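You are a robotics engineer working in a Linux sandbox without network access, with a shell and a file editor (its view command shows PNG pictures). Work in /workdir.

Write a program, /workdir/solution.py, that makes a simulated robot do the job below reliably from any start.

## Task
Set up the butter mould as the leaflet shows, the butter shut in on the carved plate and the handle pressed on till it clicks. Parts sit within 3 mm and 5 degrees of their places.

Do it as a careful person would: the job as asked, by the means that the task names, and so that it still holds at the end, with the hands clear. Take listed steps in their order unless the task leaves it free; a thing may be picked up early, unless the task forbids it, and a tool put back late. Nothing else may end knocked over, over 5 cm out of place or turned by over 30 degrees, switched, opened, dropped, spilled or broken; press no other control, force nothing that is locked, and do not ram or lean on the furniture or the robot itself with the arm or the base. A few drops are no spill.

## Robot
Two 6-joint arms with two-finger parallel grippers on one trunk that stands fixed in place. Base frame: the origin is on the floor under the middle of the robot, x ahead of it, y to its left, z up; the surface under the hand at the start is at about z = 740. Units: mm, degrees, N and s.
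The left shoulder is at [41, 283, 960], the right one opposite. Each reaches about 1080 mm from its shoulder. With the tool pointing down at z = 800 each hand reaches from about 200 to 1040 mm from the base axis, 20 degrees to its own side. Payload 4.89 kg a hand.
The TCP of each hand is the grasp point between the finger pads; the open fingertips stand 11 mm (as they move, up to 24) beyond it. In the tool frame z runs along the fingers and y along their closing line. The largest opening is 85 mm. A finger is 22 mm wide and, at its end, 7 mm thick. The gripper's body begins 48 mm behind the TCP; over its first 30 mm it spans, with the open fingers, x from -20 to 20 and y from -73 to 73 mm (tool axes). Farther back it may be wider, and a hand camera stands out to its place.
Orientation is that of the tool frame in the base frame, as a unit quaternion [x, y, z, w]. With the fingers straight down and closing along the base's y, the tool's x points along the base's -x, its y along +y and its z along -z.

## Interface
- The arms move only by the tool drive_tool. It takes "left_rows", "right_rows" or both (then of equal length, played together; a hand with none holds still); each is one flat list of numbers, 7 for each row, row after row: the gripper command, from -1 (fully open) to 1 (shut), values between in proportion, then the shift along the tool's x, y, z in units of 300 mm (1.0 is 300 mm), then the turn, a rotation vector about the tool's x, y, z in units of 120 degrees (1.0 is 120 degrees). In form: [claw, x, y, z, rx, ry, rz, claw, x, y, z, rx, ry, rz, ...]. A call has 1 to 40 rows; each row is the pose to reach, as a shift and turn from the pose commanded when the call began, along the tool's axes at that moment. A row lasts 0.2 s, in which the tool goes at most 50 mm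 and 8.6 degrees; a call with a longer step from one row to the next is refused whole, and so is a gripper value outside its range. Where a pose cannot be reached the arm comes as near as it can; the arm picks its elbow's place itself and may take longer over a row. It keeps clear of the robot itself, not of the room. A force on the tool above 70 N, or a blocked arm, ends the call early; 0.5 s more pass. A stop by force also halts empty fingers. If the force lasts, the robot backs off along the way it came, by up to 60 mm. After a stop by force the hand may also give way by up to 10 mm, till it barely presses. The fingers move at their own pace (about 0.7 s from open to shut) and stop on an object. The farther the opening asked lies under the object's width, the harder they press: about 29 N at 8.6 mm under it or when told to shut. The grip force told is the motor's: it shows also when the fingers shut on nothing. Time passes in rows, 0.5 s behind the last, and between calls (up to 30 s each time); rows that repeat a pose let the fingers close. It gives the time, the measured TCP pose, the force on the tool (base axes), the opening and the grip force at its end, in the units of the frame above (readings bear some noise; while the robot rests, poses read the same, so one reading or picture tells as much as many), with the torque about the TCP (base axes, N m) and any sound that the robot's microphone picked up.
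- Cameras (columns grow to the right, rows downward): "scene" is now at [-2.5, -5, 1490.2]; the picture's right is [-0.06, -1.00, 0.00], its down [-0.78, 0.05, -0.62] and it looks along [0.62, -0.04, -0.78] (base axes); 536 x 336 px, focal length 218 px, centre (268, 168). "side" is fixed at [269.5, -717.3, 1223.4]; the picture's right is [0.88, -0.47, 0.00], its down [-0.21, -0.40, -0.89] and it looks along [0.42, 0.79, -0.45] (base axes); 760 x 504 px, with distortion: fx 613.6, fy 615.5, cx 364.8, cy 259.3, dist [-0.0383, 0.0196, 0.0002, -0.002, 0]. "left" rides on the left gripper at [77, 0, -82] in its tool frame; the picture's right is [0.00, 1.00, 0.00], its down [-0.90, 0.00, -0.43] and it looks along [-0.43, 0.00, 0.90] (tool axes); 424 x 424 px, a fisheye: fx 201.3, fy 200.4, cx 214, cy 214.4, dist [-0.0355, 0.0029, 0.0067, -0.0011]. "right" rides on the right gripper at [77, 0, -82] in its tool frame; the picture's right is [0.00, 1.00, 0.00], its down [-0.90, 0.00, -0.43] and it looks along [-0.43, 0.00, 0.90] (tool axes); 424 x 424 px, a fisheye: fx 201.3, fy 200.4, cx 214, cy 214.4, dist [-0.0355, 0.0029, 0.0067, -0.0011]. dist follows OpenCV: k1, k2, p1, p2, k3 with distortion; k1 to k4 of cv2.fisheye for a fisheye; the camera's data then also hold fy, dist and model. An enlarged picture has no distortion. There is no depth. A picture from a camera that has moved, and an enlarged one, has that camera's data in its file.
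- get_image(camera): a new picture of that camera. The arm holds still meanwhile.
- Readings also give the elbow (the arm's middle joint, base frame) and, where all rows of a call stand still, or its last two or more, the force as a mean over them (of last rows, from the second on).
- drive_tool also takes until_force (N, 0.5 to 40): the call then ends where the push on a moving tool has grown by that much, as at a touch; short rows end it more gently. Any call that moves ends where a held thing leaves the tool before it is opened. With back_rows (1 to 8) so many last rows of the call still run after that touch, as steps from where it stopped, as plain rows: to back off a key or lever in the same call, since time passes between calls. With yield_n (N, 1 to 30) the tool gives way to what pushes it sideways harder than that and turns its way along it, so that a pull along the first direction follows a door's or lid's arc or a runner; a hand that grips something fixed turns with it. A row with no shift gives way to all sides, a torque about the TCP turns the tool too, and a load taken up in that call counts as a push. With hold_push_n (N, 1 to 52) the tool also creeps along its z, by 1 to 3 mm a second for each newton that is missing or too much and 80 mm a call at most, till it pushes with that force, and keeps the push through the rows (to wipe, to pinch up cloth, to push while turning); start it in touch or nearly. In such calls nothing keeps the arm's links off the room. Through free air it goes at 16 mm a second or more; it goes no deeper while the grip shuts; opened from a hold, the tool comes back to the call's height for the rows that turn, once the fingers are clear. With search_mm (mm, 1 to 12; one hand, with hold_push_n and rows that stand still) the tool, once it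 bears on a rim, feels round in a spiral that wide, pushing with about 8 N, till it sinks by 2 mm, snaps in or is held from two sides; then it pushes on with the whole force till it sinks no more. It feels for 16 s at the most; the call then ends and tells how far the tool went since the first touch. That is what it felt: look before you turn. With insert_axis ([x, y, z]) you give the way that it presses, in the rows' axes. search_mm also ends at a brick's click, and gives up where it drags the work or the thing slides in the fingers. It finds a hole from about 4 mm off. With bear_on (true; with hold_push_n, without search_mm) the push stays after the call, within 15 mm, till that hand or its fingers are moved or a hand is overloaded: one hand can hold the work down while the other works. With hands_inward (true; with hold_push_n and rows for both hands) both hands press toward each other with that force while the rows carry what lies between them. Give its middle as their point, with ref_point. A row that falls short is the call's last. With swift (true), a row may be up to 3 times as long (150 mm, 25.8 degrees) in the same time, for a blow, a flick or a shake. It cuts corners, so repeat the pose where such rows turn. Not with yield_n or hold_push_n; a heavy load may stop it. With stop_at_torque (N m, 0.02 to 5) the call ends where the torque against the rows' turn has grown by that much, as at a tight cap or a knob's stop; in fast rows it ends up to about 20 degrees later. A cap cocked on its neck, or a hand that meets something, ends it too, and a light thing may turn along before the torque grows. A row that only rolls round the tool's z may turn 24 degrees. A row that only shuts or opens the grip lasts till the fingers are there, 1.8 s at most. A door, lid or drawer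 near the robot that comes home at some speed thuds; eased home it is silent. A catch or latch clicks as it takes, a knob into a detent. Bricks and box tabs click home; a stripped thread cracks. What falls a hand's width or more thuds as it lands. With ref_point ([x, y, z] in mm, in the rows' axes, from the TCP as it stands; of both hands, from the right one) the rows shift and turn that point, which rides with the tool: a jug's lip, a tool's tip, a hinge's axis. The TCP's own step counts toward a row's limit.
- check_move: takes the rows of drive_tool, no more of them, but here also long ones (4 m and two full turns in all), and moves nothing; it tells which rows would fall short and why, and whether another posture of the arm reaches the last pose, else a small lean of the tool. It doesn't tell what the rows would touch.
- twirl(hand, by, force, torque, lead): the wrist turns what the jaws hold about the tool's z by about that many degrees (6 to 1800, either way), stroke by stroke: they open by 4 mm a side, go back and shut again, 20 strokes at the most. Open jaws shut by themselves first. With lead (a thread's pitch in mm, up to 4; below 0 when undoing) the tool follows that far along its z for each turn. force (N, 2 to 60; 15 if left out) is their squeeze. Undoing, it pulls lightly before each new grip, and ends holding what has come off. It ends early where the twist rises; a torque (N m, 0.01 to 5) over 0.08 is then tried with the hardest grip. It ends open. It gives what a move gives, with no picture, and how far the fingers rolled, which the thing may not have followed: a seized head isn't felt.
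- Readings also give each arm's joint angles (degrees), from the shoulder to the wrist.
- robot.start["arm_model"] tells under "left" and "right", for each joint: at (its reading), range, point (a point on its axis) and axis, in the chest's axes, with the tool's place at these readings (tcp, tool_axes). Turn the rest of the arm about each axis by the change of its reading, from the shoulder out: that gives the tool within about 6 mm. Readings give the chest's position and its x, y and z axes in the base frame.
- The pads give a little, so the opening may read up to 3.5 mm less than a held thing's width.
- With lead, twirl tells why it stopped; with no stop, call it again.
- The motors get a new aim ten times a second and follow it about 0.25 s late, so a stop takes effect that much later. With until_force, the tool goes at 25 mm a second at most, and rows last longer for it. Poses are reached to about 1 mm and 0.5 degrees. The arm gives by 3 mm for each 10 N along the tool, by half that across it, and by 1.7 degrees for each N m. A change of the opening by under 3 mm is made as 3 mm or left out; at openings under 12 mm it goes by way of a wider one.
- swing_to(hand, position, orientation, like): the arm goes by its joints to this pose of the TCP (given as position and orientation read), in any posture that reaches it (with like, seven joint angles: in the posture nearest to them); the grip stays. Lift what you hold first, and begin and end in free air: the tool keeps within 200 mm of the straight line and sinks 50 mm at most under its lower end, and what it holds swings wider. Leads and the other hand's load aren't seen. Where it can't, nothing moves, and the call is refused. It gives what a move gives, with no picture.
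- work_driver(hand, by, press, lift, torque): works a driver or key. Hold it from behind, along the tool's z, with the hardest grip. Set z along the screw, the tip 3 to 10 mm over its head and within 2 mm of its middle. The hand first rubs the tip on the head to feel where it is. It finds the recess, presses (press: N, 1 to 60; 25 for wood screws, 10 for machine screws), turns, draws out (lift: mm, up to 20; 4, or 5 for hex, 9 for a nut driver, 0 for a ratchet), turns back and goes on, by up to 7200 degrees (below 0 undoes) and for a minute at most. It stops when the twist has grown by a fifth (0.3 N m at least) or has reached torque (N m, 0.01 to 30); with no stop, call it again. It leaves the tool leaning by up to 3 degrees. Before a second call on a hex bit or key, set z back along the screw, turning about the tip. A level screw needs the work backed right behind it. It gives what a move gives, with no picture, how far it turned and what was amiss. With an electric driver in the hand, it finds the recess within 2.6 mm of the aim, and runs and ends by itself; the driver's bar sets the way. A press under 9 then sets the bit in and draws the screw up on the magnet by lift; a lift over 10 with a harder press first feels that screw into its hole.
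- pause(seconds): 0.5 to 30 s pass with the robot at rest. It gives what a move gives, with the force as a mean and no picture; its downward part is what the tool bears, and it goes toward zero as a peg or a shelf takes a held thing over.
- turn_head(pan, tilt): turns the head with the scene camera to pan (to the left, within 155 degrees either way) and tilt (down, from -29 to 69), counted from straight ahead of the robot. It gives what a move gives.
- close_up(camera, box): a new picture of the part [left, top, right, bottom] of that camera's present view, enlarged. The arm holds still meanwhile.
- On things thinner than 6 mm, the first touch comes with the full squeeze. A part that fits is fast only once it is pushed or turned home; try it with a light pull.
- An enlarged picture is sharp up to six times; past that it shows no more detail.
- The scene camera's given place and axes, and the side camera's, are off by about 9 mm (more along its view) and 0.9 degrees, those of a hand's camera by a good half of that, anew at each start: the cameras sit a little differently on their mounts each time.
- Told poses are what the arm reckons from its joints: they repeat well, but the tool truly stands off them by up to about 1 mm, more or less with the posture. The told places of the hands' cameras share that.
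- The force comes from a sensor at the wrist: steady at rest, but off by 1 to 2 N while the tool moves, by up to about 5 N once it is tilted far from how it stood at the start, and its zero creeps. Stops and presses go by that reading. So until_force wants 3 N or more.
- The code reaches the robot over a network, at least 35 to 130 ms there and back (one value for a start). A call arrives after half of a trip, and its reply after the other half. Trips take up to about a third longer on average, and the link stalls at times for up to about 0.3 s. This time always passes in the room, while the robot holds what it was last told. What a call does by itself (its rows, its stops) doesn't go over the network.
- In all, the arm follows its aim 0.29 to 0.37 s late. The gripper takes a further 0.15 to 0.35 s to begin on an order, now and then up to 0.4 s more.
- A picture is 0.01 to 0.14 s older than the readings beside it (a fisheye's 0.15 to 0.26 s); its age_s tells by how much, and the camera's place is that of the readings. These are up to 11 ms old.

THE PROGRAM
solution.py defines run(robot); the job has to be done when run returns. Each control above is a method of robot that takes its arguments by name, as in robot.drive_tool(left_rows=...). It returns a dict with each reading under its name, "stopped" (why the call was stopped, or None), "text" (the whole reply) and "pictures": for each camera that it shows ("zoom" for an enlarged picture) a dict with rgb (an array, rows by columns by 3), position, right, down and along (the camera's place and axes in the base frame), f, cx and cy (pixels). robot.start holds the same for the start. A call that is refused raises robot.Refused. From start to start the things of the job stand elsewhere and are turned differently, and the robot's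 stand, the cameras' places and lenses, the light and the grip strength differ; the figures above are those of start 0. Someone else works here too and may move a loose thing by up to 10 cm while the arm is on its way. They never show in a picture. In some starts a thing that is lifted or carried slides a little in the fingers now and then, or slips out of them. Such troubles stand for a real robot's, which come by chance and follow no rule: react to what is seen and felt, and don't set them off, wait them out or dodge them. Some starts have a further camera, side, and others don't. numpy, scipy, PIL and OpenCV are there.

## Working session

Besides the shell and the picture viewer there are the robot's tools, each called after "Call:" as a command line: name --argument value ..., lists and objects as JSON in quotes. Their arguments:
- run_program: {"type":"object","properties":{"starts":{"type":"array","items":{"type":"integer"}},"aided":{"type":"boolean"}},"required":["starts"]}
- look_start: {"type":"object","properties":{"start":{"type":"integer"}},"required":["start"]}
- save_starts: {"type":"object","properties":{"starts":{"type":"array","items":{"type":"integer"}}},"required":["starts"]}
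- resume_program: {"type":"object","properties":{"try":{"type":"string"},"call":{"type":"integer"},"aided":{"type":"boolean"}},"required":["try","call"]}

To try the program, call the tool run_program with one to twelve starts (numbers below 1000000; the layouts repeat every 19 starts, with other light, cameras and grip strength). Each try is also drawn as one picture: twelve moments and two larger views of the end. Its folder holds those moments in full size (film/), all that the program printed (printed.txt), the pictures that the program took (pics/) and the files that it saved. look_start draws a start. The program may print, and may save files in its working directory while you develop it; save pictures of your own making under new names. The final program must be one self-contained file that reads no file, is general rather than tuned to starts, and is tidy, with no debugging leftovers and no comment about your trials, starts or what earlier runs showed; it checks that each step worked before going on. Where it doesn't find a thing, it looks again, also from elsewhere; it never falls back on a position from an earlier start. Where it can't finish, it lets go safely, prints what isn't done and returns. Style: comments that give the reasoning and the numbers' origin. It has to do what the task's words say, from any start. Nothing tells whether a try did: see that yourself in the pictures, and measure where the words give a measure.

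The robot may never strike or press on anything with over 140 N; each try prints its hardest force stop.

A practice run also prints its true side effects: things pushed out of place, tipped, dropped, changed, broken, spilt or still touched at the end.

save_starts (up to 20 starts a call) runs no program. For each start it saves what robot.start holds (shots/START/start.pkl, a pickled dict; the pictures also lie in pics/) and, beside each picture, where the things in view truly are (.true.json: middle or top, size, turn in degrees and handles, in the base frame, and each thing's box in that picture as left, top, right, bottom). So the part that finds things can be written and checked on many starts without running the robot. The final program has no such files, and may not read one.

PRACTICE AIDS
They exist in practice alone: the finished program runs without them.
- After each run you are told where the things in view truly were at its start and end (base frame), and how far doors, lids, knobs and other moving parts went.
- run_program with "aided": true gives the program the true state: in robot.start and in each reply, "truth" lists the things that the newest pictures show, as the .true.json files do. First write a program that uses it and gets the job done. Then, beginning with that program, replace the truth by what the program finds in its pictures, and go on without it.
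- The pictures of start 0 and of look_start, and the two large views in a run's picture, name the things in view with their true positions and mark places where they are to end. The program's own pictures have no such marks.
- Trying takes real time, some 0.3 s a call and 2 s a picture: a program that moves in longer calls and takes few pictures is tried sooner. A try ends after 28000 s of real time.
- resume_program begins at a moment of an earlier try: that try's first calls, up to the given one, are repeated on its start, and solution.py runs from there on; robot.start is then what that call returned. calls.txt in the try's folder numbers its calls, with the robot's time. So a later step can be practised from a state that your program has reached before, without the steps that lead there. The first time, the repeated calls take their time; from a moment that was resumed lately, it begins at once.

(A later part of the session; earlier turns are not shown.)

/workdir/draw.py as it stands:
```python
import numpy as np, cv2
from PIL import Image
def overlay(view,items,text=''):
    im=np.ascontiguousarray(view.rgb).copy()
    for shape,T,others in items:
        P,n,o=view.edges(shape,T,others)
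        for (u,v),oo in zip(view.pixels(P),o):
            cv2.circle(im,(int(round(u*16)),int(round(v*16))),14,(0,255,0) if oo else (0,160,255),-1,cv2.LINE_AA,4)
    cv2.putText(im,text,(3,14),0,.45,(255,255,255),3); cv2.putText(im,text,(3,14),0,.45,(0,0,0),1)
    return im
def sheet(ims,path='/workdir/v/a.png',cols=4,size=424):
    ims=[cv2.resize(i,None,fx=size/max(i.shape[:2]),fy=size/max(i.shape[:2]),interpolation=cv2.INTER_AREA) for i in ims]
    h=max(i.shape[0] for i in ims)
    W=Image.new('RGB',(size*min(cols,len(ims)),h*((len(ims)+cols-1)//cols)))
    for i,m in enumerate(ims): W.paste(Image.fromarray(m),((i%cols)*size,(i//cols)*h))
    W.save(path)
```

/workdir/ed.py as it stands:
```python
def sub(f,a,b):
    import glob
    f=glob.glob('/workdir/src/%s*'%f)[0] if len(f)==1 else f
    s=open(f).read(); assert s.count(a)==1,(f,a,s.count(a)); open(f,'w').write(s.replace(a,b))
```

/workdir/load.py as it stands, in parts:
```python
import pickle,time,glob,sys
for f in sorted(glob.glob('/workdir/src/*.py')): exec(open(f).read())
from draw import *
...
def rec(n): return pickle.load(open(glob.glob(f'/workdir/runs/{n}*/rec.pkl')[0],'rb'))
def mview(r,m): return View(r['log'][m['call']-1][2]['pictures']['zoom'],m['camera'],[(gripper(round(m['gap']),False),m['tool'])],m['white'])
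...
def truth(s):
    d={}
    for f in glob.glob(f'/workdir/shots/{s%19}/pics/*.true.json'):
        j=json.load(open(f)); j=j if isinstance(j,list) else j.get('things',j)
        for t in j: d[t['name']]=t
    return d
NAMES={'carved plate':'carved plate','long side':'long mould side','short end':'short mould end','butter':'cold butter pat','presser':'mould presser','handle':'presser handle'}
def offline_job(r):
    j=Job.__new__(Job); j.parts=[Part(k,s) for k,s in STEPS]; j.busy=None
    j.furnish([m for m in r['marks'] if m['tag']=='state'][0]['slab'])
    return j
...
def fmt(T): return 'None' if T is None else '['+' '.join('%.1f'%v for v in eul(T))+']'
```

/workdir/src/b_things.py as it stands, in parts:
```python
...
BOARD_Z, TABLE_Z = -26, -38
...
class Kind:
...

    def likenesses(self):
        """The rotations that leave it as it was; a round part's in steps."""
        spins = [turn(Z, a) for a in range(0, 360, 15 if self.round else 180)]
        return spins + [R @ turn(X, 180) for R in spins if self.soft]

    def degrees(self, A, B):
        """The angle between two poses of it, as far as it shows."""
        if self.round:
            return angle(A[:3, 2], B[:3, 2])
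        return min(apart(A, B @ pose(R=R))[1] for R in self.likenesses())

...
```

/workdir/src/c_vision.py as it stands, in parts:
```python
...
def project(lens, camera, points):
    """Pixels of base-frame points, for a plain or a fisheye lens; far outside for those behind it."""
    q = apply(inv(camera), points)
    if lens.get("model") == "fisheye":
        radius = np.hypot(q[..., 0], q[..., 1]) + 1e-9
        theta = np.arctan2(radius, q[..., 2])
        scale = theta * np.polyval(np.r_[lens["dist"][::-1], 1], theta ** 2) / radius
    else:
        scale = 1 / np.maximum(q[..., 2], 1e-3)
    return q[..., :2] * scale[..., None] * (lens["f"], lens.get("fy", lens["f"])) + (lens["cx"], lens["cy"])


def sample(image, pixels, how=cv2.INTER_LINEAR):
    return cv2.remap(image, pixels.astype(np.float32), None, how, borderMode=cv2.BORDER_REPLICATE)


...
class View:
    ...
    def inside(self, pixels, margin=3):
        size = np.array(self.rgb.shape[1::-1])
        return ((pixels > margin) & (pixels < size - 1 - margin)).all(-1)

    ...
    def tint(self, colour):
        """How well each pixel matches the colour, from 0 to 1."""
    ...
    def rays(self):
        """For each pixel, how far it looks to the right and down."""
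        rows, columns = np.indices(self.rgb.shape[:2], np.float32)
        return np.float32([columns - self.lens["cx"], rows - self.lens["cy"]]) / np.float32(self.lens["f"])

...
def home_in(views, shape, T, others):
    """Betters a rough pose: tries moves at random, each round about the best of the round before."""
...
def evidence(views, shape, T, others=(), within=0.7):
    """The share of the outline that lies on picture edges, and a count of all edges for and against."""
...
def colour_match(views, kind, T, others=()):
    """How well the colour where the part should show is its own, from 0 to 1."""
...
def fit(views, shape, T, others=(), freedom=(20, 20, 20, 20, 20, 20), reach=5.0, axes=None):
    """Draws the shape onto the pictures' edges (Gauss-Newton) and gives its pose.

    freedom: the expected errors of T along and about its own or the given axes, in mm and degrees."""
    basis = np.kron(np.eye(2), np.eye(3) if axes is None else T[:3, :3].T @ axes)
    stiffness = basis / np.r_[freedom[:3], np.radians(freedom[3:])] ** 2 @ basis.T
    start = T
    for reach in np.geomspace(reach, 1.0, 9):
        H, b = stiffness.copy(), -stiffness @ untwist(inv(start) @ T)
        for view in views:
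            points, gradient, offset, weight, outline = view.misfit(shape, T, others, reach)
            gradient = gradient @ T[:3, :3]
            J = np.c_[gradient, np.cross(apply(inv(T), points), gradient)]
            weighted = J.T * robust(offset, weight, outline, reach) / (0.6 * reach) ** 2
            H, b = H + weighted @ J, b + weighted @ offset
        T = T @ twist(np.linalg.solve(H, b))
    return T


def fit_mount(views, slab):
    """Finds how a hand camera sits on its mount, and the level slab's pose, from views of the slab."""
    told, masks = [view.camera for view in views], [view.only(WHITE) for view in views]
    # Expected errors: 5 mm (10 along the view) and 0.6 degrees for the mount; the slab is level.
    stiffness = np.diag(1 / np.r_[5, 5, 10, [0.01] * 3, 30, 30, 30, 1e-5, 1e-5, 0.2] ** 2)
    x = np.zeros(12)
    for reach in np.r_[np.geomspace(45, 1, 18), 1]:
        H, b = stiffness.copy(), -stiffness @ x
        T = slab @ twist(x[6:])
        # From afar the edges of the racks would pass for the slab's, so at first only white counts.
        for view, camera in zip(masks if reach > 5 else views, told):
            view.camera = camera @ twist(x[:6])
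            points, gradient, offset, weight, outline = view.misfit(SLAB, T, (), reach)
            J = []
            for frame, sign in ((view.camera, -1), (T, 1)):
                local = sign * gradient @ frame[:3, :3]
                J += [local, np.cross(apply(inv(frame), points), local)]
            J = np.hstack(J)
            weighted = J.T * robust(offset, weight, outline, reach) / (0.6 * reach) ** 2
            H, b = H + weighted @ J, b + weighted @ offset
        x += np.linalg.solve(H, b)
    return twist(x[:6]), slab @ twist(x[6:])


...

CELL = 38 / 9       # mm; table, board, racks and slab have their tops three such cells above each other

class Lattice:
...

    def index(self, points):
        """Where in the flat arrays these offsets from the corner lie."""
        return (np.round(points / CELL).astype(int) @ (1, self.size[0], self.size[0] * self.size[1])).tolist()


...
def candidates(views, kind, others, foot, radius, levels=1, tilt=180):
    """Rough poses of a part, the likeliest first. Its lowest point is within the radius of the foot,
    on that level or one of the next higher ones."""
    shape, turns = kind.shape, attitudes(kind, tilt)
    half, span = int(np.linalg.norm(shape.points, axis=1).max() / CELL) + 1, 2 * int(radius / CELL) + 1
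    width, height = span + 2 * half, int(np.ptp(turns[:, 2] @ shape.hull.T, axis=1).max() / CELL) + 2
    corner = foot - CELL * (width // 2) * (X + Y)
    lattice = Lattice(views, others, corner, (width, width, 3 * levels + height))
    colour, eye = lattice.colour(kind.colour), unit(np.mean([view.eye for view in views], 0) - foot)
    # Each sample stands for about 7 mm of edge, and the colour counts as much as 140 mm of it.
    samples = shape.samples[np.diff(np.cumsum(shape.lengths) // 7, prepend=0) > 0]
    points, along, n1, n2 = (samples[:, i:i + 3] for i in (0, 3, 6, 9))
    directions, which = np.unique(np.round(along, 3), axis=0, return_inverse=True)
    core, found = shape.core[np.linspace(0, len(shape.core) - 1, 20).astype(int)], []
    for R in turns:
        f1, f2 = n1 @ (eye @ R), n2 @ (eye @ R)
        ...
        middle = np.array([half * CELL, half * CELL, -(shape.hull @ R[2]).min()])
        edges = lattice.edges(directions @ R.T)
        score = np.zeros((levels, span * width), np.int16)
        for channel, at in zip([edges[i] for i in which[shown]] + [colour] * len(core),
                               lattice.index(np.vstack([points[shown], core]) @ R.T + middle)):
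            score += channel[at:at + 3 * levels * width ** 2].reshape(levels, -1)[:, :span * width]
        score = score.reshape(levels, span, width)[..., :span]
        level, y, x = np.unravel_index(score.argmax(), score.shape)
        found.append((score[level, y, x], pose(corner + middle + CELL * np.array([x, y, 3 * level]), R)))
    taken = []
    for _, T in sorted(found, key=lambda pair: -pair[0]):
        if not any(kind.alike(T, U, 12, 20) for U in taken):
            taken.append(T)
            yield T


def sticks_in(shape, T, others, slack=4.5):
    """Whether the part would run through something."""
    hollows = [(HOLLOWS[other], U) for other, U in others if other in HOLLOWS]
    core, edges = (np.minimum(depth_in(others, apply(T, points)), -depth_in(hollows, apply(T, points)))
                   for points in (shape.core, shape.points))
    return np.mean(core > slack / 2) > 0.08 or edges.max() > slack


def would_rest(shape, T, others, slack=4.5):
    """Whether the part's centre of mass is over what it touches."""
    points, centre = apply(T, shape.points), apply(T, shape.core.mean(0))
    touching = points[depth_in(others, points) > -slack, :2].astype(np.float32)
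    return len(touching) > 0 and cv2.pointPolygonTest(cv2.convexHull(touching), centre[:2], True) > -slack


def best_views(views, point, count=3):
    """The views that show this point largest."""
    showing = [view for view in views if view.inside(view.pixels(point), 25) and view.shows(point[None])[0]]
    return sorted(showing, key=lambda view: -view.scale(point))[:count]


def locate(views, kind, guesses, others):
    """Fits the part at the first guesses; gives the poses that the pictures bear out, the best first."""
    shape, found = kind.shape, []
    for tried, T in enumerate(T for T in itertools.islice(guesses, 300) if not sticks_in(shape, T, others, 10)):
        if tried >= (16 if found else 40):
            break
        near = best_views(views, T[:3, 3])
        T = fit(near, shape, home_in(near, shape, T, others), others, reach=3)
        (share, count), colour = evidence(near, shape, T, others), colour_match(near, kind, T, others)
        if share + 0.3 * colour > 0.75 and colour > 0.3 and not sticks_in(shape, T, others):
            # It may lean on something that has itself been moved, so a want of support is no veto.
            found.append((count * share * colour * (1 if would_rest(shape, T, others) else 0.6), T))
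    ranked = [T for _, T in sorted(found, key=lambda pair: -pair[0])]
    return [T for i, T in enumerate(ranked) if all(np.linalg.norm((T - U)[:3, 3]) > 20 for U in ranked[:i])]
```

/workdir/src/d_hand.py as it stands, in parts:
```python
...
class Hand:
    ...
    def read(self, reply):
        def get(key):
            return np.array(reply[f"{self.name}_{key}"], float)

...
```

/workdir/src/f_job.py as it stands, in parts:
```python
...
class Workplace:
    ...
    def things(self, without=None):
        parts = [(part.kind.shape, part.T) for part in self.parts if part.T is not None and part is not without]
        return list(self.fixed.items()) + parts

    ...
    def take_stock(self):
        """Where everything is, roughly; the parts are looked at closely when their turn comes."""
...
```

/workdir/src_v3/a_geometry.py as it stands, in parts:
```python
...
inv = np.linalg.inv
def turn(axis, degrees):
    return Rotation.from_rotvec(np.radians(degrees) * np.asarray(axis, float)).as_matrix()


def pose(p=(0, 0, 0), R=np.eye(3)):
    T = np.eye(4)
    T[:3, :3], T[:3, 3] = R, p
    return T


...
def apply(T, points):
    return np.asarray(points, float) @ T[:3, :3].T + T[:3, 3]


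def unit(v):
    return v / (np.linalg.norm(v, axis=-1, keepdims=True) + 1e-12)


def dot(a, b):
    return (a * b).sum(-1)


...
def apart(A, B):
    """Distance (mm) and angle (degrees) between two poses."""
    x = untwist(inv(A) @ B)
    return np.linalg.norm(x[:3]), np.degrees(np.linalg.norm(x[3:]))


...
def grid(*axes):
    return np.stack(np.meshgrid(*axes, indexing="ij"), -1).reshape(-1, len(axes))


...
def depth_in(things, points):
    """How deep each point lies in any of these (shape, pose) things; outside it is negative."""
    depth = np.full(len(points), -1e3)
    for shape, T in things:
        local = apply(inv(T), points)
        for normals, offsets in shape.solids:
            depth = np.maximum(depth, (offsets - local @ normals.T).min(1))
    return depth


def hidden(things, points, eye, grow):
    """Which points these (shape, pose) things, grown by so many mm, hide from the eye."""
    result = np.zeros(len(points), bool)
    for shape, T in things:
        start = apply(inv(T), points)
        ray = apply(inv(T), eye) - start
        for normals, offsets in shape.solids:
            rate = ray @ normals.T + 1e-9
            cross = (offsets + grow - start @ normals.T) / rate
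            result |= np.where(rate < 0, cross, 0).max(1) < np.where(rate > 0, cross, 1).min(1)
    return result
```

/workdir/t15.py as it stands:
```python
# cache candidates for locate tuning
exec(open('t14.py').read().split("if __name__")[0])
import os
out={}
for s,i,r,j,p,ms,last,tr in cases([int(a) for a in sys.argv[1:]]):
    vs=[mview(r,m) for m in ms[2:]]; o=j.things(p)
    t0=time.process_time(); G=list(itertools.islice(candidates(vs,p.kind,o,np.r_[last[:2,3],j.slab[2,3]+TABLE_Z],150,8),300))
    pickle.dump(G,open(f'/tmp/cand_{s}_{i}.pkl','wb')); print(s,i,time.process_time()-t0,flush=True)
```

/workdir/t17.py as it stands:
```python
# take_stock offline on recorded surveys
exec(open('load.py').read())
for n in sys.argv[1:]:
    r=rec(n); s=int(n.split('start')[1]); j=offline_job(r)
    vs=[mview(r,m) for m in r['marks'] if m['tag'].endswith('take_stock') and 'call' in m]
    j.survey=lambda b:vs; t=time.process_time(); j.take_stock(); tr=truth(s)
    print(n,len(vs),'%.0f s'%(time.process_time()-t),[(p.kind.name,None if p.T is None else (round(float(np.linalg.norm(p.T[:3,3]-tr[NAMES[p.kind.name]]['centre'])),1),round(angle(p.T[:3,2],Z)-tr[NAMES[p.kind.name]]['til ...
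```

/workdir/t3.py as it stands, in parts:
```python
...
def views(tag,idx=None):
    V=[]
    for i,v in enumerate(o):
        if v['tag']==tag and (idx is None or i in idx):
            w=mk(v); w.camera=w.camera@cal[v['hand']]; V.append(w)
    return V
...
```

Call:
run_program --starts '[24,33,22,23,26,28,29,30,31,32,34,35]'

```text
start 24: the simulator could not run this start; take another

start 33: the simulator could not run this start; take another

start 22: the simulator could not run this start; take another

start 23: the simulator could not run this start; take another

start 26: the simulator could not run this start; take another

start 28: the simulator could not run this start; take another

start 29: the simulator could not run this start; take another

start 30: the simulator could not run this start; take another

start 31: the simulator could not run this start; take another

start 32: the simulator could not run this start; take another

start 34: the simulator could not run this start; take another

start 35: the simulator could not run this start; take another
```

```bash
cd /workdir; ls runs | tail -15; ls -la runs/028* 2>/dev/null | head -20; df -h . /tmp; du -sh runs; free -m; ps aux --sort=-rss | head -5
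```

```text
027_start33
027_start37
027_start6
028_start22
028_start23
028_start24
028_start26
028_start28
028_start29
028_start30
028_start31
028_start32
028_start33
028_start34
028_start35
runs/028_start22:
total 108
drwxr-xr-x  4 agent agent  4096 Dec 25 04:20 .
drwxr-xr-x 55 agent agent  4096 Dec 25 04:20 ..
drwxr-xr-x  2 agent agent  4096 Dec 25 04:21 .link
-rw-r--r--  1 agent agent   252 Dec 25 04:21 log.txt
drwxr-xr-x  2 agent agent  4096 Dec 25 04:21 pics
-rw-r--r--  1 agent agent     0 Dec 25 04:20 printed.txt
-rw-r--r--  1 agent agent 88399 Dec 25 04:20 solution.py

runs/028_start23:
total 108
drwxr-xr-x  4 agent agent  4096 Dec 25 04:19 .
drwxr-xr-x 55 agent agent  4096 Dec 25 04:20 ..
drwxr-xr-x  2 agent agent  4096 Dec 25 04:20 .link
-rw-r--r--  1 agent agent   253 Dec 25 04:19 log.txt
drwxr-xr-x  2 agent agent  4096 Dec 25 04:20 pics
-rw-r--r--  1 agent agent     0 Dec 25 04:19 printed.txt
-rw-r--r--  1 agent agent 88399 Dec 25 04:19 solution.py

Filesystem      Size  Used Avail Use% Mounted on
/dev/vda        252G  3.5G   78G   5% /
/dev/vda        252G  3.5G   78G   5% /
2.0G	runs
               total        used        free      shared  buff/cache   available
Mem:            3984         310        3738          13         119        3674
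Swap:              0           0           0
USER       PID %CPU %MEM    VSZ   RSS TTY      STAT START   TIME COMMAND
root         1  0.2  0.2  62720 11852 ?        S<Ll Dec24   0:46 /process_api --firecracker-init --addr 0.0.0.0:2024 --max-ws-buffer-size 32768 --block-local-connections --log-vsock-port 5002 --control-vsock-port 5001 --listen-vsock-port 2024 --tcp-readiness-only --auth-required
agent     6371  100  0.1   7112  4236 ?        R    04:31   0:00 ps aux --sort=-rss
agent      441  0.0  0.0   6064  3364 ?        Ss   Dec24   0:00 bash /dev/fd/3
```

```bash
cd /workdir && for d in runs/028*; do echo $d $(ls $d/pics | wc -l) $(stat -c %y $d/solution.py | cut -c12-19) $(stat -c %y $d/pics | cut -c12-19); cut -c1-150 $d/log.txt; done 2>&1 | head -50; ls runs/028_start24/pics | tail -3; ls -la runs/028_start24/
```

```text
runs/028_start22 40 04:20:10 04:21:35
 11    22 calibrate right True [3.6 4.1 5.8 -0.4 0.4 0.4] slab [785.1 -50.5 779.7 0.0 -0.0 -0.1] white [173. 180. 186.] cpu 0
 18    38 calibrate left True [-4.3 -3.2 9.2 -0.2 0.0 0.0] slab [784.6 -50.4 778.7 0.0 -0.0 0.1] white [180. 179. 183.] cpu 0
runs/028_start23 40 04:19:12 04:20:34
 11    22 calibrate left True [-1.3 -2.9 -3.2 0.2 0.7 0.1] slab [733.9 99.9 779.8 -0.0 0.0 0.2] white [173. 176. 182.] cpu 0
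 18    38 calibrate right True [3.3 -1.5 4.8 0.4 -0.1 -0.7] slab [734.9 100.1 778.9 -0.0 0.0 -0.1] white [197. 192. 190.] cpu 0
runs/028_start24 40 04:18:20 04:19:42
 11    22 calibrate left True [-1.3 -2.9 -1.2 -0.1 -0.1 -0.1] slab [735.0 100.1 779.0 -0.0 -0.0 -0.1] white [160. 162. 161.] cpu 0
 18    38 calibrate right True [-0.8 2.9 -2.0 0.6 -0.4 -0.2] slab [734.9 99.7 777.9 -0.0 -0.0 -0.2] white [170. 171. 169.] cpu 0
runs/028_start26 40 04:20:10 04:21:30
 11    22 calibrate right True [-2.7 -0.2 4.1 -0.1 -0.1 -0.2] slab [635.0 -49.6 777.9 0.0 -0.0 -0.0] white [191.  191.  194.5] cpu 0
 18    38 calibrate left True [-1.4 1.2 -3.6 -0.3 0.4 0.0] slab [635.0 -49.7 778.9 0.0 -0.0 0.0] white [169. 176. 186.] cpu 0
runs/028_start28 40 04:20:09 04:21:36
 11    22 calibrate left True [-1.5 -3.6 -4.4 -0.5 -0.5 -0.1] slab [634.9 49.9 777.9 -0.0 -0.0 -0.2] white [193. 187. 186.] cpu 0
 18    38 calibrate right True [-0.5 -2.7 8.4 0.2 -0.3 -0.2] slab [634.8 49.9 778.3 0.0 -0.0 -0.3] white [195.  210.5 224. ] cpu 0
runs/028_start29 40 04:19:07 04:20:28
 11    22 calibrate left True [0.4 -6.6 1.2 -0.4 -0.5 -0.1] slab [584.4 49.8 778.5 0.0 -0.0 -0.0] white [222.  202.5 192. ] cpu 0
 18    38 calibrate right True [1.4 5.3 -1.0 0.6 -0.1 0.0] slab [585.1 50.0 778.6 0.0 -0.0 -0.1] white [195. 189. 185.] cpu 0
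runs/028_start30 40 04:19:18 04:20:39
 11    22 calibrate left True [-2.3 -1.4 0.9 -0.0 -0.0 0.2] slab [634.9 49.9 778.3 0.0 -0.0 -0.1] white [192. 179. 175.] cpu 0
 18    38 calibrate right True [-2.9 5.4 -7.7 0.3 0.2 0.0] slab [635.2 49.7 779.8 0.0 -0.0 -0.1] white [172. 167. 166.] cpu 0
runs/028_start31 40 04:19:10 04:20:26
 11    22 calibrate left True [0.8 -3.1 -3.8 -0.1 -0.0 0.7] slab [685.1 50.0 778.1 0.0 0.0 -0.2] white [216. 216. 222.] cpu 0
 18    38 calibrate right True [3.6 -3.7 1.9 -0.2 -0.0 -0.1] slab [684.7 50.0 779.7 0.0 -0.0 -0.1] white [203.  207.  212.5] cpu 0
runs/028_start32 40 04:18:13 04:19:33
 11    23 calibrate left True [-0.8 -4.2 -9.9 0.0 0.0 0.0] slab [784.8 -0.6 779.9 -0.0 -0.0 -0.2] white [191. 188. 187.] cpu 0
 18    39 calibrate right True [-0.5 2.5 -6.0 0.3 0.3 0.1] slab [785.1 -0.4 779.3 -0.0 -0.0 -0.1] white [196.5 188.  184. ] cpu 0
runs/028_start33 40 04:20:06 04:21:29
 11    22 calibrate left True [1.4 -1.6 7.0 -0.2 0.4 0.5] slab [683.8 0.2 779.1 0.0 -0.0 -0.1] white [225. 231. 237.] cpu 0
 18    39 calibrate right True [6.5 -2.0 -5.7 -0.1 0.2 0.1] slab [685.4 -0.7 778.9 0.0 -0.0 -0.3] white [220.  227.  237.5] cpu 0
runs/028_start34 40 04:18:20 04:19:44
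 11    23 calibrate right True [-2.8 -5.1 -8.9 0.1 0.2 0.1] slab [584.8 -50.9 778.7 -0.0 0.0 -0.2] white [155. 156. 155.] cpu 0
 18    39 calibrate left True [2.7 2.4 -0.1 -0.3 0.0 0.3] slab [585.1 -50.3 776.6 -0.0 0.0 -0.1] white [189. 191. 194.] cpu 0
runs/028_start35 40 04:18:17 04:19:39
 11    21 calibrate right True [1.7 -1.5 1.1 -0.0 0.2 0.4] slab [784.4 -50.5 779.0 -0.0 0.0 -0.3] white [195.  191.5 187. ] cpu 1
 18    38 calibrate left True [0.1 0.1 -6.5 0.4 0.1 0.2] slab [784.7 -50.5 778.2 -0.0 0.0 -0.1] white [205. 198. 194.] cpu 0
042_zoom.png
045_zoom.json
045_zoom.png
total 108
drwxr-xr-x  4 agent agent  4096 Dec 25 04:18 .
drwxr-xr-x 55 agent agent  4096 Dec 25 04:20 ..
drwxr-xr-x  2 agent agent  4096 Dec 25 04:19 .link
-rw-r--r--  1 agent agent   260 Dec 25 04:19 log.txt
drwxr-xr-x  2 agent agent  4096 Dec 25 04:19 pics
-rw-r--r--  1 agent agent     0 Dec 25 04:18 printed.txt
-rw-r--r--  1 agent agent 88399 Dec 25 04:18 solution.py
```

```bash
cd /workdir
python3 -m cProfile -s cumtime t17.py 027_start33 | head -40 | cut -c1-140
```

```text
027_start33 8 76 s [('carved plate', (2.9, 1)), ('butter', (0.8, 2)), ('presser', (1.2, 1)), ('handle', (3.9, 0))]
peak MB 441
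         6758145 function calls (6742909 primitive calls) in 68.383 seconds

   Ordered by: cumulative time

   ncalls  tottime  percall  cumtime  percall filename:lineno(function)
    397/1    0.058    0.000   68.386   68.386 {built-in method builtins.exec}
        1    0.001    0.001   68.386   68.386 t17.py:1(<module>)
        1    0.022    0.022   66.903   66.903 <string>:191(take_stock)
        4    0.006    0.001   61.950   15.488 <string>:396(locate)
       72    0.002    0.000   35.631    0.495 <string>:399(<genexpr>)
      190    2.890    0.015   34.321    0.181 <string>:341(candidates)
     1855    4.298    0.002   19.565    0.011 <string>:309(edges)
      332    1.663    0.005   16.223    0.049 <string>:168(edge_scores)
     1951    1.111    0.001   15.474    0.008 {built-in method builtins.sum}
      200    1.269    0.006   14.923    0.075 <string>:300(agreed)
     2863    0.718    0.000   14.699    0.005 <string>:110(edges)
       64    0.116    0.002   13.716    0.214 <string>:192(home_in)
    10499    5.954    0.001   13.234    0.001 <string>:222(hidden)
     3814    0.090    0.000   12.892    0.003 <string>:105(shows)
    11083    0.075    0.000   12.885    0.001 <string>:22(sample)
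     1800    1.094    0.001   12.548    0.007 <string>:302(<genexpr>)
    11083   10.547    0.001   10.547    0.001 {remap}
     1610    0.177    0.000   10.535    0.007 <string>:147(misfit)
       66    0.126    0.002   10.391    0.157 <string>:233(fit)
    21228    0.045    0.000   10.112    0.000 <string>:60(pixels)
    21228    5.960    0.000   10.067    0.000 <string>:10(project)
        4    0.661    0.165    8.622    2.156 <string>:284(__init__)
   302969    8.166    0.000    8.166    0.000 {method 'reduce' of 'numpy.ufunc' objects}
   110985    4.305    0.000    4.376    0.000 <string>:46(apply)
        1    0.001    0.001    4.141    4.141 <string>:179(place_leaflet)
47444/47312    0.028    0.000    4.106    0.000 {built-in method builtins.max}
   112012    1.823    0.000    3.763    0.000 _linalg.py:557(inv)
        2    0.000    0.000    3.588    1.794 <string>:171(place_fixture)
       14    0.000    0.000    2.918    0.208 <string>:173(<genexpr>)
       12    0.001    0.000    2.917    0.243 <string>:183(slide)
     8038    1.035    0.000    2.804    0.000 <string>:63(inside)
   127396    0.141    0.000    2.700    0.000 {method 'min' of 'numpy.ndarray' objects}
   169916    2.658    0.000    2.658    0.000 {method 'astype' of 'numpy.ndarray' objects}
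```

```bash
cd /workdir && cp -r src src_v4 && python3 - <<'E'
from ed import sub
sub('a','''        local = apply(inv(T), points)
        for normals, offsets in shape.solids:
            depth = np.maximum(depth, (offsets - local @ normals.T).min(1))''','''        local = into(T, points).T
        for normals, offsets in shape.solids:
            depth = np.maximum(depth, (offsets[:, None] - normals @ local).min(0))''')
sub('a','''        start = apply(inv(T), points)
        ray = apply(inv(T), eye) - start
        for normals, offsets in shape.solids:
            rate = ray @ normals.T + 1e-9
            cross = (offsets + grow - start @ normals.T) / rate
            result |= np.where(rate < 0, cross, 0).max(1) < np.where(rate > 0, cross, 1).min(1)''','''        start = into(T, points).T
        ray = into(T, eye)[:, None] - start
        for normals, offsets in shape.solids:
            rate = normals @ ray + 1e-9
            cross = (offsets[:, None] + grow - normals @ start) / rate
            result |= np.where(rate < 0, cross, 0).max(0) < np.where(rate > 0, cross, 1).min(0)''')
sub('a','''def unit(v):''','''def into(T, points):
    """Base-frame points in the frame of this pose."""
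    return (points - T[:3, 3]) @ T[:3, :3]


def unit(v):''')
sub('a','''    return (a * b).sum(-1)''','''    return np.einsum("...i,...i", a, b)''')
sub('c','''    q = apply(inv(camera), points)
    if lens.get("model") == "fisheye":
        radius = np.hypot(q[..., 0], q[..., 1]) + 1e-9
        theta = np.arctan2(radius, q[..., 2])
        scale = theta * np.polyval(np.r_[lens["dist"][::-1], 1], theta ** 2) / radius
    else:
        scale = 1 / np.maximum(q[..., 2], 1e-3)
    return q[..., :2] * scale[..., None] * (lens["f"], lens.get("fy", lens["f"])) + (lens["cx"], lens["cy"])''','''    x, y, z = (points @ axis - camera[:3, 3] @ axis for axis in camera[:3, :3].T)
    if lens.get("model") == "fisheye":
        radius = np.hypot(x, y) + 1e-9
        theta = np.arctan2(radius, z)
        scale = theta * np.polyval(np.r_[lens["dist"][::-1], 1], theta ** 2) / radius
    else:
        scale = 1 / np.maximum(z, 1e-3)
    return np.stack([x * scale * lens["f"] + lens["cx"], y * scale * lens.get("fy", lens["f"]) + lens["cy"]], -1)''')
sub('c','''        size = np.array(self.rgb.shape[1::-1])
        return ((pixels > margin) & (pixels < size - 1 - margin)).all(-1)''','''        (height, width), u, v = self.rgb.shape[:2], pixels[..., 0], pixels[..., 1]
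        return (u > margin) & (v > margin) & (u < width - 1 - margin) & (v < height - 1 - margin)''')
s=open('src/c_vision.py').read()
s=s.replace('apply(inv(T), points)','into(T, points)').replace('apply(inv(frame), points)','into(frame, points)')
a=s.index('CELL = 38'); b=s.index('    def index(self')
s=s[:a]+'''STOREY = 38 / 3     # mm; the tops of table, board, racks and slab are about this far above each other
CELLS = 2
CELL = STOREY / CELLS


class Lattice:
    """What several views tell of each point of a block of space: edges by their direction, and colour."""

    def __init__(self, views, others, corner, size):
        self.views, self.size, self.known, self.count = [], size, {}, 0
        # z runs slowest, so that a shift of the whole lattice is a slice of its flat array.
        layer = corner + CELL * grid([0], np.arange(size[1]), np.arange(size[0]))[:, ::-1]
        for view in views:
            free, scale = view.unhindered, view.scale(layer.mean(0) + 30 * Z)
            pixels = np.array([view.pixels(layer + z * CELL * Z) for z in range(size[2])], np.float32)
            seen = (sample(free, pixels) > 0.5) & view.inside(pixels)
            # The edges of what is known already would pass for those of the part that is sought.
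            fresh = np.ones_like(free)
            for shape, T in others:
                for pixel in view.pixels(view.edges(shape, T, [thing for thing in others if thing[0] is not shape])[0]):
                    cv2.circle(fresh, np.round(pixel).astype(int), round(2.5 * scale), 0, -1)
            self.count += seen.astype(np.float32)
            self.views.append((view, np.where(seen[..., None], pixels + 0.5, -1).astype(np.int16),
                               view.field(scale) * fresh[..., None], 2 * round(0.6 * CELL * scale) + 1))

    def agreed(self, images, chance):
        """Up to 100 where all views that see a point show a thing there; below 0 where few do."""
        total = sum(cv2.remap(image, pixels, None, cv2.INTER_NEAREST)
                    for image, (_, pixels, _, _) in zip(images, self.views))
        share = total / np.maximum(self.count, 1)
        return (50 * (share ** 2 - chance) * np.minimum(self.count, 2)).astype(np.int16).ravel()

    def colour(self, colour):
        return self.agreed([view.tint(colour) for view, *_ in self.views], 0.5)

    def edges(self, directions):
        """For each direction, the edges that run about that way."""
        keys = np.round(2.4 * directions / np.abs(directions).max(1, keepdims=True)).astype(int)
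        keys = [max(tuple(a), tuple(b)) for a, b in zip(keys.tolist(), (-keys).tolist())]
        for key in set(keys) - set(self.known):
            images = []
            for view, _, field, spread in self.views:
                x, y, z = np.float32(key @ view.camera[:3, :3])
                u, v = x - view.rays[0] * z, y - view.rays[1] * z
                match = (field[..., 0] * (v * v - u * u) - field[..., 1] * 2 * u * v) / (u * u + v * v + 1e-6)
                images.append(cv2.dilate(np.maximum(match, 0), np.ones((spread, spread))))
            self.known[key] = self.agreed(images, 0.2)
        return [self.known[key] for key in keys]

'''+s[b:]
s=s.replace('3 * levels','CELLS * levels').replace('3 * level]','CELLS * level]')
open('src/c_vision.py','w').write(s)
sub('b','''        return min(apart(A, B @ pose(R=R))[1] for R in self.likenesses())''','''        cosine = max(np.trace(A[:3, :3].T @ B[:3, :3] @ R) - 1 for R in self.likenesses) / 2
        return np.degrees(np.arccos(min(cosine, 1)))''')
sub('b','''
    def likenesses(self):
        """The rotations that leave it as it was; a round part's in steps."""
        spins = [turn(Z, a) for a in range(0, 360, 15 if self.round else 180)]
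        return spins + [R @ turn(X, 180) for R in spins if self.soft]
''','''        # The rotations that leave it as it was; a round part's in steps.
        spins = [turn(Z, a) for a in range(0, 360, 15 if self.round else 180)]
        self.likenesses = spins + [R @ turn(X, 180) for R in spins if self.soft]
''')
import glob
for f in glob.glob('src/*.py'):
    s=open(f).read(); open(f,'w').write(s.replace('likenesses()','likenesses'))
E
export OMP_NUM_THREADS=1; (python3 t15.py 10 3 > /tmp/a.txt &  python3 t15.py 7 12 15 > /tmp/b.txt; wait); cat /tmp/a.txt | head -6;  python3 t16.py | cut -c1-50 | awk '{printf "%s | ", $0} NR%3==0 {print ""}'; python3 t17.py 027_start33
```

```text
10 3 8.056475981
10 1 15.808803585
10 4 8.032616866000001
10 2 16.042154709000002
10 0 6.402103515
10 6 6.5380574
3 3 short end rank 0 0 ok + 5 s [939.9 -64.7 780.0 | 3 1 long side rank 0 0 ok ++ 6 s [737.8 148.9 785. | 3 4 short end rank 0 0 ok + 6 s [919.2 165.3 792.0 | 
3 2 long side rank 0 0 ok + 5 s [792.6 48.0 782.2  | 3 0 carved plate rank 0 0 ok + 6 s [760.6 -298.5 7 | 3 6 presser rank 0 0 ok + 6 s [938.2 -270.8 771.3  | 
7 3 short end rank 11 10 ok + 7 s [719.6 149.7 780 | 7 1 long side rank 3 3 ok +xx 7 s [654.5 149.9 785 | 7 4 short end rank 0 0 ok ++x 6 s [800.8 -27.1 780 | 
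7 2 long side rank 0 0 ok ++xx 6 s [601.1 67.8 808 | 7 0 carved plate rank 0 0 ok +xx 5 s [690.7 -37.2  | 7 6 presser rank 0 0 ok + 5 s [580.8 -254.5 771.4  | 
10 3 short end rank 0 0 ok + 4 s [625.5 119.9 806. | 10 1 long side rank 0 0 ok +x 6 s [688.3 131.4 764 | 10 4 short end rank 0 0 ok ++ 6 s [611.0 90.8 783. | 
10 2 long side rank 25 22 ok +x 5 s [544.9 248.3 7 | 10 0 carved plate rank 1 1 ok + 6 s [564.7 -74.8 7 | 10 6 presser rank 0 0 ok + 5 s [429.8 -45.6 759.0  | 
12 3 short end rank 0 0 ok + 6 s [778.9 249.5 781. | 12 1 long side rank 1 1 ok +x 6 s [705.2 248.2 785 | 12 4 short end rank 0 0 ok ++ 6 s [737.9 210.4 768 | 
12 2 long side rank 0 0 ok + 6 s [647.7 171.7 804. | 12 0 carved plate rank 2 2 ok + 4 s [639.7 -130.4  | 12 6 presser rank 0 0 ok + 5 s [835.6 -151.9 771.2 | 
15 3 short end rank 0 0 ok + 2 s [622.7 11.4 806.1 | 15 1 long side rank 0 0 ok + 5 s [699.2 -12.3 775. | 15 4 short end rank 0 9 ok ++x 5 s [677.9 97.0 792 | 
15 2 long side rank 3 3 ok +xx 6 s [535.7 149.4 78 | 15 0 carved plate rank 2 2 ok +x 4 s [467.2 -209.1 | 15 6 presser rank 0 0 ok +x 5 s [574.1 -174.7 771. | 
027_start33 8 26 s [('carved plate', (2.8, 6)), ('butter', (1.4, 3)), ('presser', (1.2, 1)), ('handle', (3.7, 0))]
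peak MB 293
```

```bash
cd /workdir && python3 - <<'E'
from ed import sub
sub('c','''    shape, found = kind.shape, []
    for tried, T in enumerate(T for T in itertools.islice(guesses, 300) if not sticks_in(shape, T, others, 10)):
        if tried >= (16 if found else 40):
            break
''','''    shape, found, enough = kind.shape, [], 40
    for tried, T in enumerate(T for T in itertools.islice(guesses, 300) if not sticks_in(shape, T, others, 10)):
''')
sub('c','''else 0.6), T))
''','''else 0.6), T))
            # A part fitted the wrong way up can have 80 % of its outline on edges, but hardly 90.
            enough = min(enough, 4 if share > 0.9 and count > 150 else 24)
        if tried >= enough:
            break
''')
sub('t15.py','G=list(itertools.islice(candidates(vs,p.kind,o,np.r_[last[:2,3],j.slab[2,3]+TABLE_Z],150,8),300))','G=list(itertools.islice(candidates(vs,p.kind,o,np.r_[last[:2,3],j.slab[2,3]+TABLE_Z],150,9),100))')
E
python3 -m cProfile -s tottime t15.py 10 | head -22 | cut -c1-130; python3 t16.py | cut -c1-50 | awk '{printf "%s | ", $0} NR%3==0 {print ""}';  (python3 t17.py 025_start1 025_start2 025_start6 026_start3 027_start24 027_start27 > /tmp/a.txt 2>&1 & python3 t17.py 026_start7 026_start10 026_start12 026_start15 027_start33 027_start37 >/tmp/b.txt 2>&1; wait); cat /tmp/a.txt /tmp/b.txt
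```

```text
10 3 6.963751352
10 1 14.849231452000001
10 4 5.621810409999998
10 2 13.204076716
10 0 5.1345925910000005
10 6 5.104769281000003
         6083516 function calls (6068412 primitive calls) in 51.825 seconds

   Ordered by: internal time

   ncalls  tottime  percall  cumtime  percall filename:lineno(function)
      606   35.907    0.059   50.223    0.083 <string>:345(candidates)
    24480    3.456    0.000    5.771    0.000 <string>:313(edges)
  3057230    2.246    0.000    2.246    0.000 {method 'reshape' of 'numpy.ndarray' objects}
    24480    0.650    0.000    0.650    0.000 {method 'argmax' of 'numpy.ndarray' objects}
    67847    0.516    0.000    0.516    0.000 {method 'reduce' of 'numpy.ufunc' objects}
      918    0.515    0.001    0.515    0.001 {remap}
    24480    0.388    0.000    0.753    0.000 <string>:327(index)
      300    0.366    0.001    1.023    0.003 <string>:303(agreed)
    49737    0.338    0.000    0.338    0.000 {built-in method numpy.zeros}
    25172    0.332    0.000    0.541    0.000 shape_base.py:220(vstack)
      882    0.325    0.000    0.325    0.000 {dilate}
3 3 short end rank 0 0 ok + 1 s [939.9 -64.7 780.0 | 3 1 long side rank 0 0 ok ++ 7 s [737.8 148.9 785. | 3 4 short end rank 0 0 ok + 2 s [919.2 165.3 792.0 | 
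3 2 long side rank 0 0 ok + 1 s [792.6 48.0 782.2  | 3 0 carved plate rank 0 0 ok + 2 s [760.6 -298.5 7 | 3 6 presser rank 0 0 ok + 1 s [938.2 -270.8 771.2  | 
7 3 short end rank 11 10 ok + 2 s [719.6 149.7 780 | 7 1 long side rank 3 3 ok +x 1 s [654.5 149.9 785. | 7 4 short end rank 0 0 ok ++ 2 s [800.8 -27.1 780. | 
7 2 long side rank 0 0 ok +x 2 s [601.1 67.8 808.1 | 7 0 carved plate rank 0 0 ok + 2 s [690.7 -37.2 78 | 7 6 presser rank 0 0 ok + 3 s [580.8 -254.5 771.4  | 
10 3 short end rank 0 0 ok + 1 s [625.5 119.9 806. | 10 1 long side rank 0 0 ok +x 7 s [688.3 131.4 764 | 10 4 short end rank 0 0 ok ++ 9 s [611.0 90.8 783. | 
10 2 long side rank 25 22 ok + 2 s [544.9 248.3 78 | 10 0 carved plate rank 1 1 ok + 1 s [564.7 -74.8 7 | 10 6 presser rank 0 0 ok + 1 s [429.8 -45.6 759.0  | 
12 3 short end rank 0 0 ok + 2 s [778.9 249.5 781. | 12 1 long side rank 1 1 ok + 1 s [705.2 248.2 785. | 12 4 short end rank 0 0 ok ++ 3 s [737.9 210.4 768 | 
12 2 long side rank 0 0 ok + 2 s [647.7 171.7 804. | 12 0 carved plate rank 2 2 ok + 3 s [639.7 -130.4  | 12 6 presser rank 0 0 ok + 1 s [835.6 -151.9 771.2 | 
15 3 short end rank 0 0 ok + 1 s [622.7 11.4 806.1 | 15 1 long side rank 0 0 ok + 2 s [699.2 -12.3 775. | 15 4 short end rank 0 9 ok + 1 s [677.9 97.0 792.6 | 
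15 2 long side rank 3 3 ok +x 6 s [535.7 149.4 788 | 15 0 carved plate rank 2 2 ok + 1 s [467.2 -209.1  | 15 6 presser rank 0 0 ok + 1 s [574.1 -174.7 771.3 | 
025_start1 8 21 s [('carved plate', (1.6, 0)), ('butter', (1.0, 0)), ('presser', (0.6, 1)), ('handle', (0.7, 1))]
025_start2 8 25 s [('carved plate', (0.7, 0)), ('butter', (1.2, 1)), ('presser', (0.6, 1)), ('handle', (0.6, 4))]
025_start6 8 16 s [('carved plate', (0.7, 0)), ('butter', (0.7, 1)), ('presser', (1.3, 0)), ('handle', (0.6, 1))]
026_start3 8 20 s [('carved plate', (0.8, 0)), ('butter', (1.8, 3)), ('presser', (1.3, 1)), ('handle', (1.1, 1))]
027_start24 8 15 s [('carved plate', (0.9, 2)), ('butter', (0.8, 0)), ('presser', (1.0, 3)), ('handle', (0.4, 1))]
027_start27 8 17 s [('carved plate', (0.7, 1)), ('butter', (0.7, 1)), ('presser', (1.1, 2)), ('handle', (2.7, -1))]
peak MB 322
026_start7 8 15 s [('carved plate', (0.1, 1)), ('butter', (0.5, 2)), ('presser', (0.5, 1)), ('handle', (1.1, 1))]
026_start10 8 19 s [('carved plate', (0.7, 1)), ('butter', (0.8, 0)), ('presser', (0.9, 0)), ('handle', (0.3, 0))]
026_start12 8 24 s [('carved plate', None), ('butter', (2.3, 2)), ('presser', (2.0, 0)), ('handle', (0.7, 3))]
026_start15 8 19 s [('carved plate', (0.5, 0)), ('butter', (0.4, 1)), ('presser', (0.8, 0)), ('handle', (0.9, 1))]
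027_start33 8 25 s [('carved plate', (2.8, 6)), ('butter', (0.9, 1)), ('presser', (1.2, 1)), ('handle', (3.7, 0))]
027_start37 8 14 s [('carved plate', (0.8, 1)), ('butter', (1.6, 2)), ('presser', (0.9, 1)), ('handle', (0.8, -1))]
peak MB 322
```

```bash
cd /workdir && cat > t20.py <<'E'
exec(open('load.py').read())
n=sys.argv[1]; r=rec(n); s=int(n.split('start')[1]); j=offline_job(r); tr=truth(s); p=j.parts[int(sys.argv[2])]
vs=[mview(r,m) for m in r['marks'] if m['tag'].endswith('take_stock') and 'call' in m]
j.survey=lambda b:vs; j.take_stock(); o=j.things(p); t=tr[NAMES[p.kind.name]]; print(t['centre'],t['yaw'],t['tilt'],fmt(j.slab))
sh=p.kind.shape
for T0 in itertools.islice(candidates(vs,p.kind,o,apply(j.slab,(0,0,TABLE_Z)),330,2,35),8):
    near=best_views(vs,T0[:3,3]); T=fit(near,sh,home_in(near,sh,T0,o),o,reach=3)
    print('   ',fmt(T0),'->',fmt(T),len(near),'sup %.2f ev %.0f col %.2f'%(*evidence(near,sh,T,o),colour_match(near,p.kind,T,o)),sticks_in(sh,T,o),would_rest(sh,T,o))
T=pose(t['centre'],turn(Z,t['yaw']))
sheet([overlay(v,[(sh,T,o)]) for v in vs])
E
python3 t20.py 026_start12 0
```

```text
[631.0, -181.0, 761.0] 66.0 0 [684.0 51.0 779.2 0.0 0.0 -0.0]
    [1007.0 32.0 762.9 0.0 0.0 71.1] -> [1018.8 34.4 751.2 3.0 11.3 57.0] 2 sup 0.95 ev 26 col 0.00 True True
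    [1000.7 32.0 781.6 -15.0 -30.0 98.5] -> [998.5 29.9 773.4 -21.1 -12.5 84.4] 1 sup 0.74 ev 22 col 0.10 True True
    [1013.4 38.3 772.2 15.0 -15.0 -124.6] -> [1016.0 26.1 756.2 11.0 -17.9 -135.1] 2 sup 0.88 ev 32 col 0.00 True True
    [1000.7 38.3 770.4 0.0 -15.0 -139.3] -> [1003.3 27.1 765.3 8.7 -18.7 -132.6] 2 sup 0.90 ev 38 col 0.10 True True
    [1007.0 32.0 768.9 -15.0 -30.0 82.1] -> [1009.3 35.2 765.0 -40.6 -22.8 96.2] 1 sup 0.00 ev 0 col 0.00 True True
    [975.4 38.3 776.5 -30.0 -15.0 -139.3] -> [966.0 45.4 771.3 -47.1 -31.3 -148.3] 2 sup 0.57 ev 30 col 0.00 True False
    [994.4 -101.0 768.9 -15.0 -30.0 -146.7] -> [984.8 -92.1 769.0 -12.7 -37.9 -135.4] 2 sup 0.65 ev 70 col 0.00 True False
    [981.7 32.0 781.6 15.0 -30.0 147.7] -> [978.4 42.6 772.9 -3.7 -39.1 172.0] 1 sup 0.38 ev -4 col 0.00 True True
```

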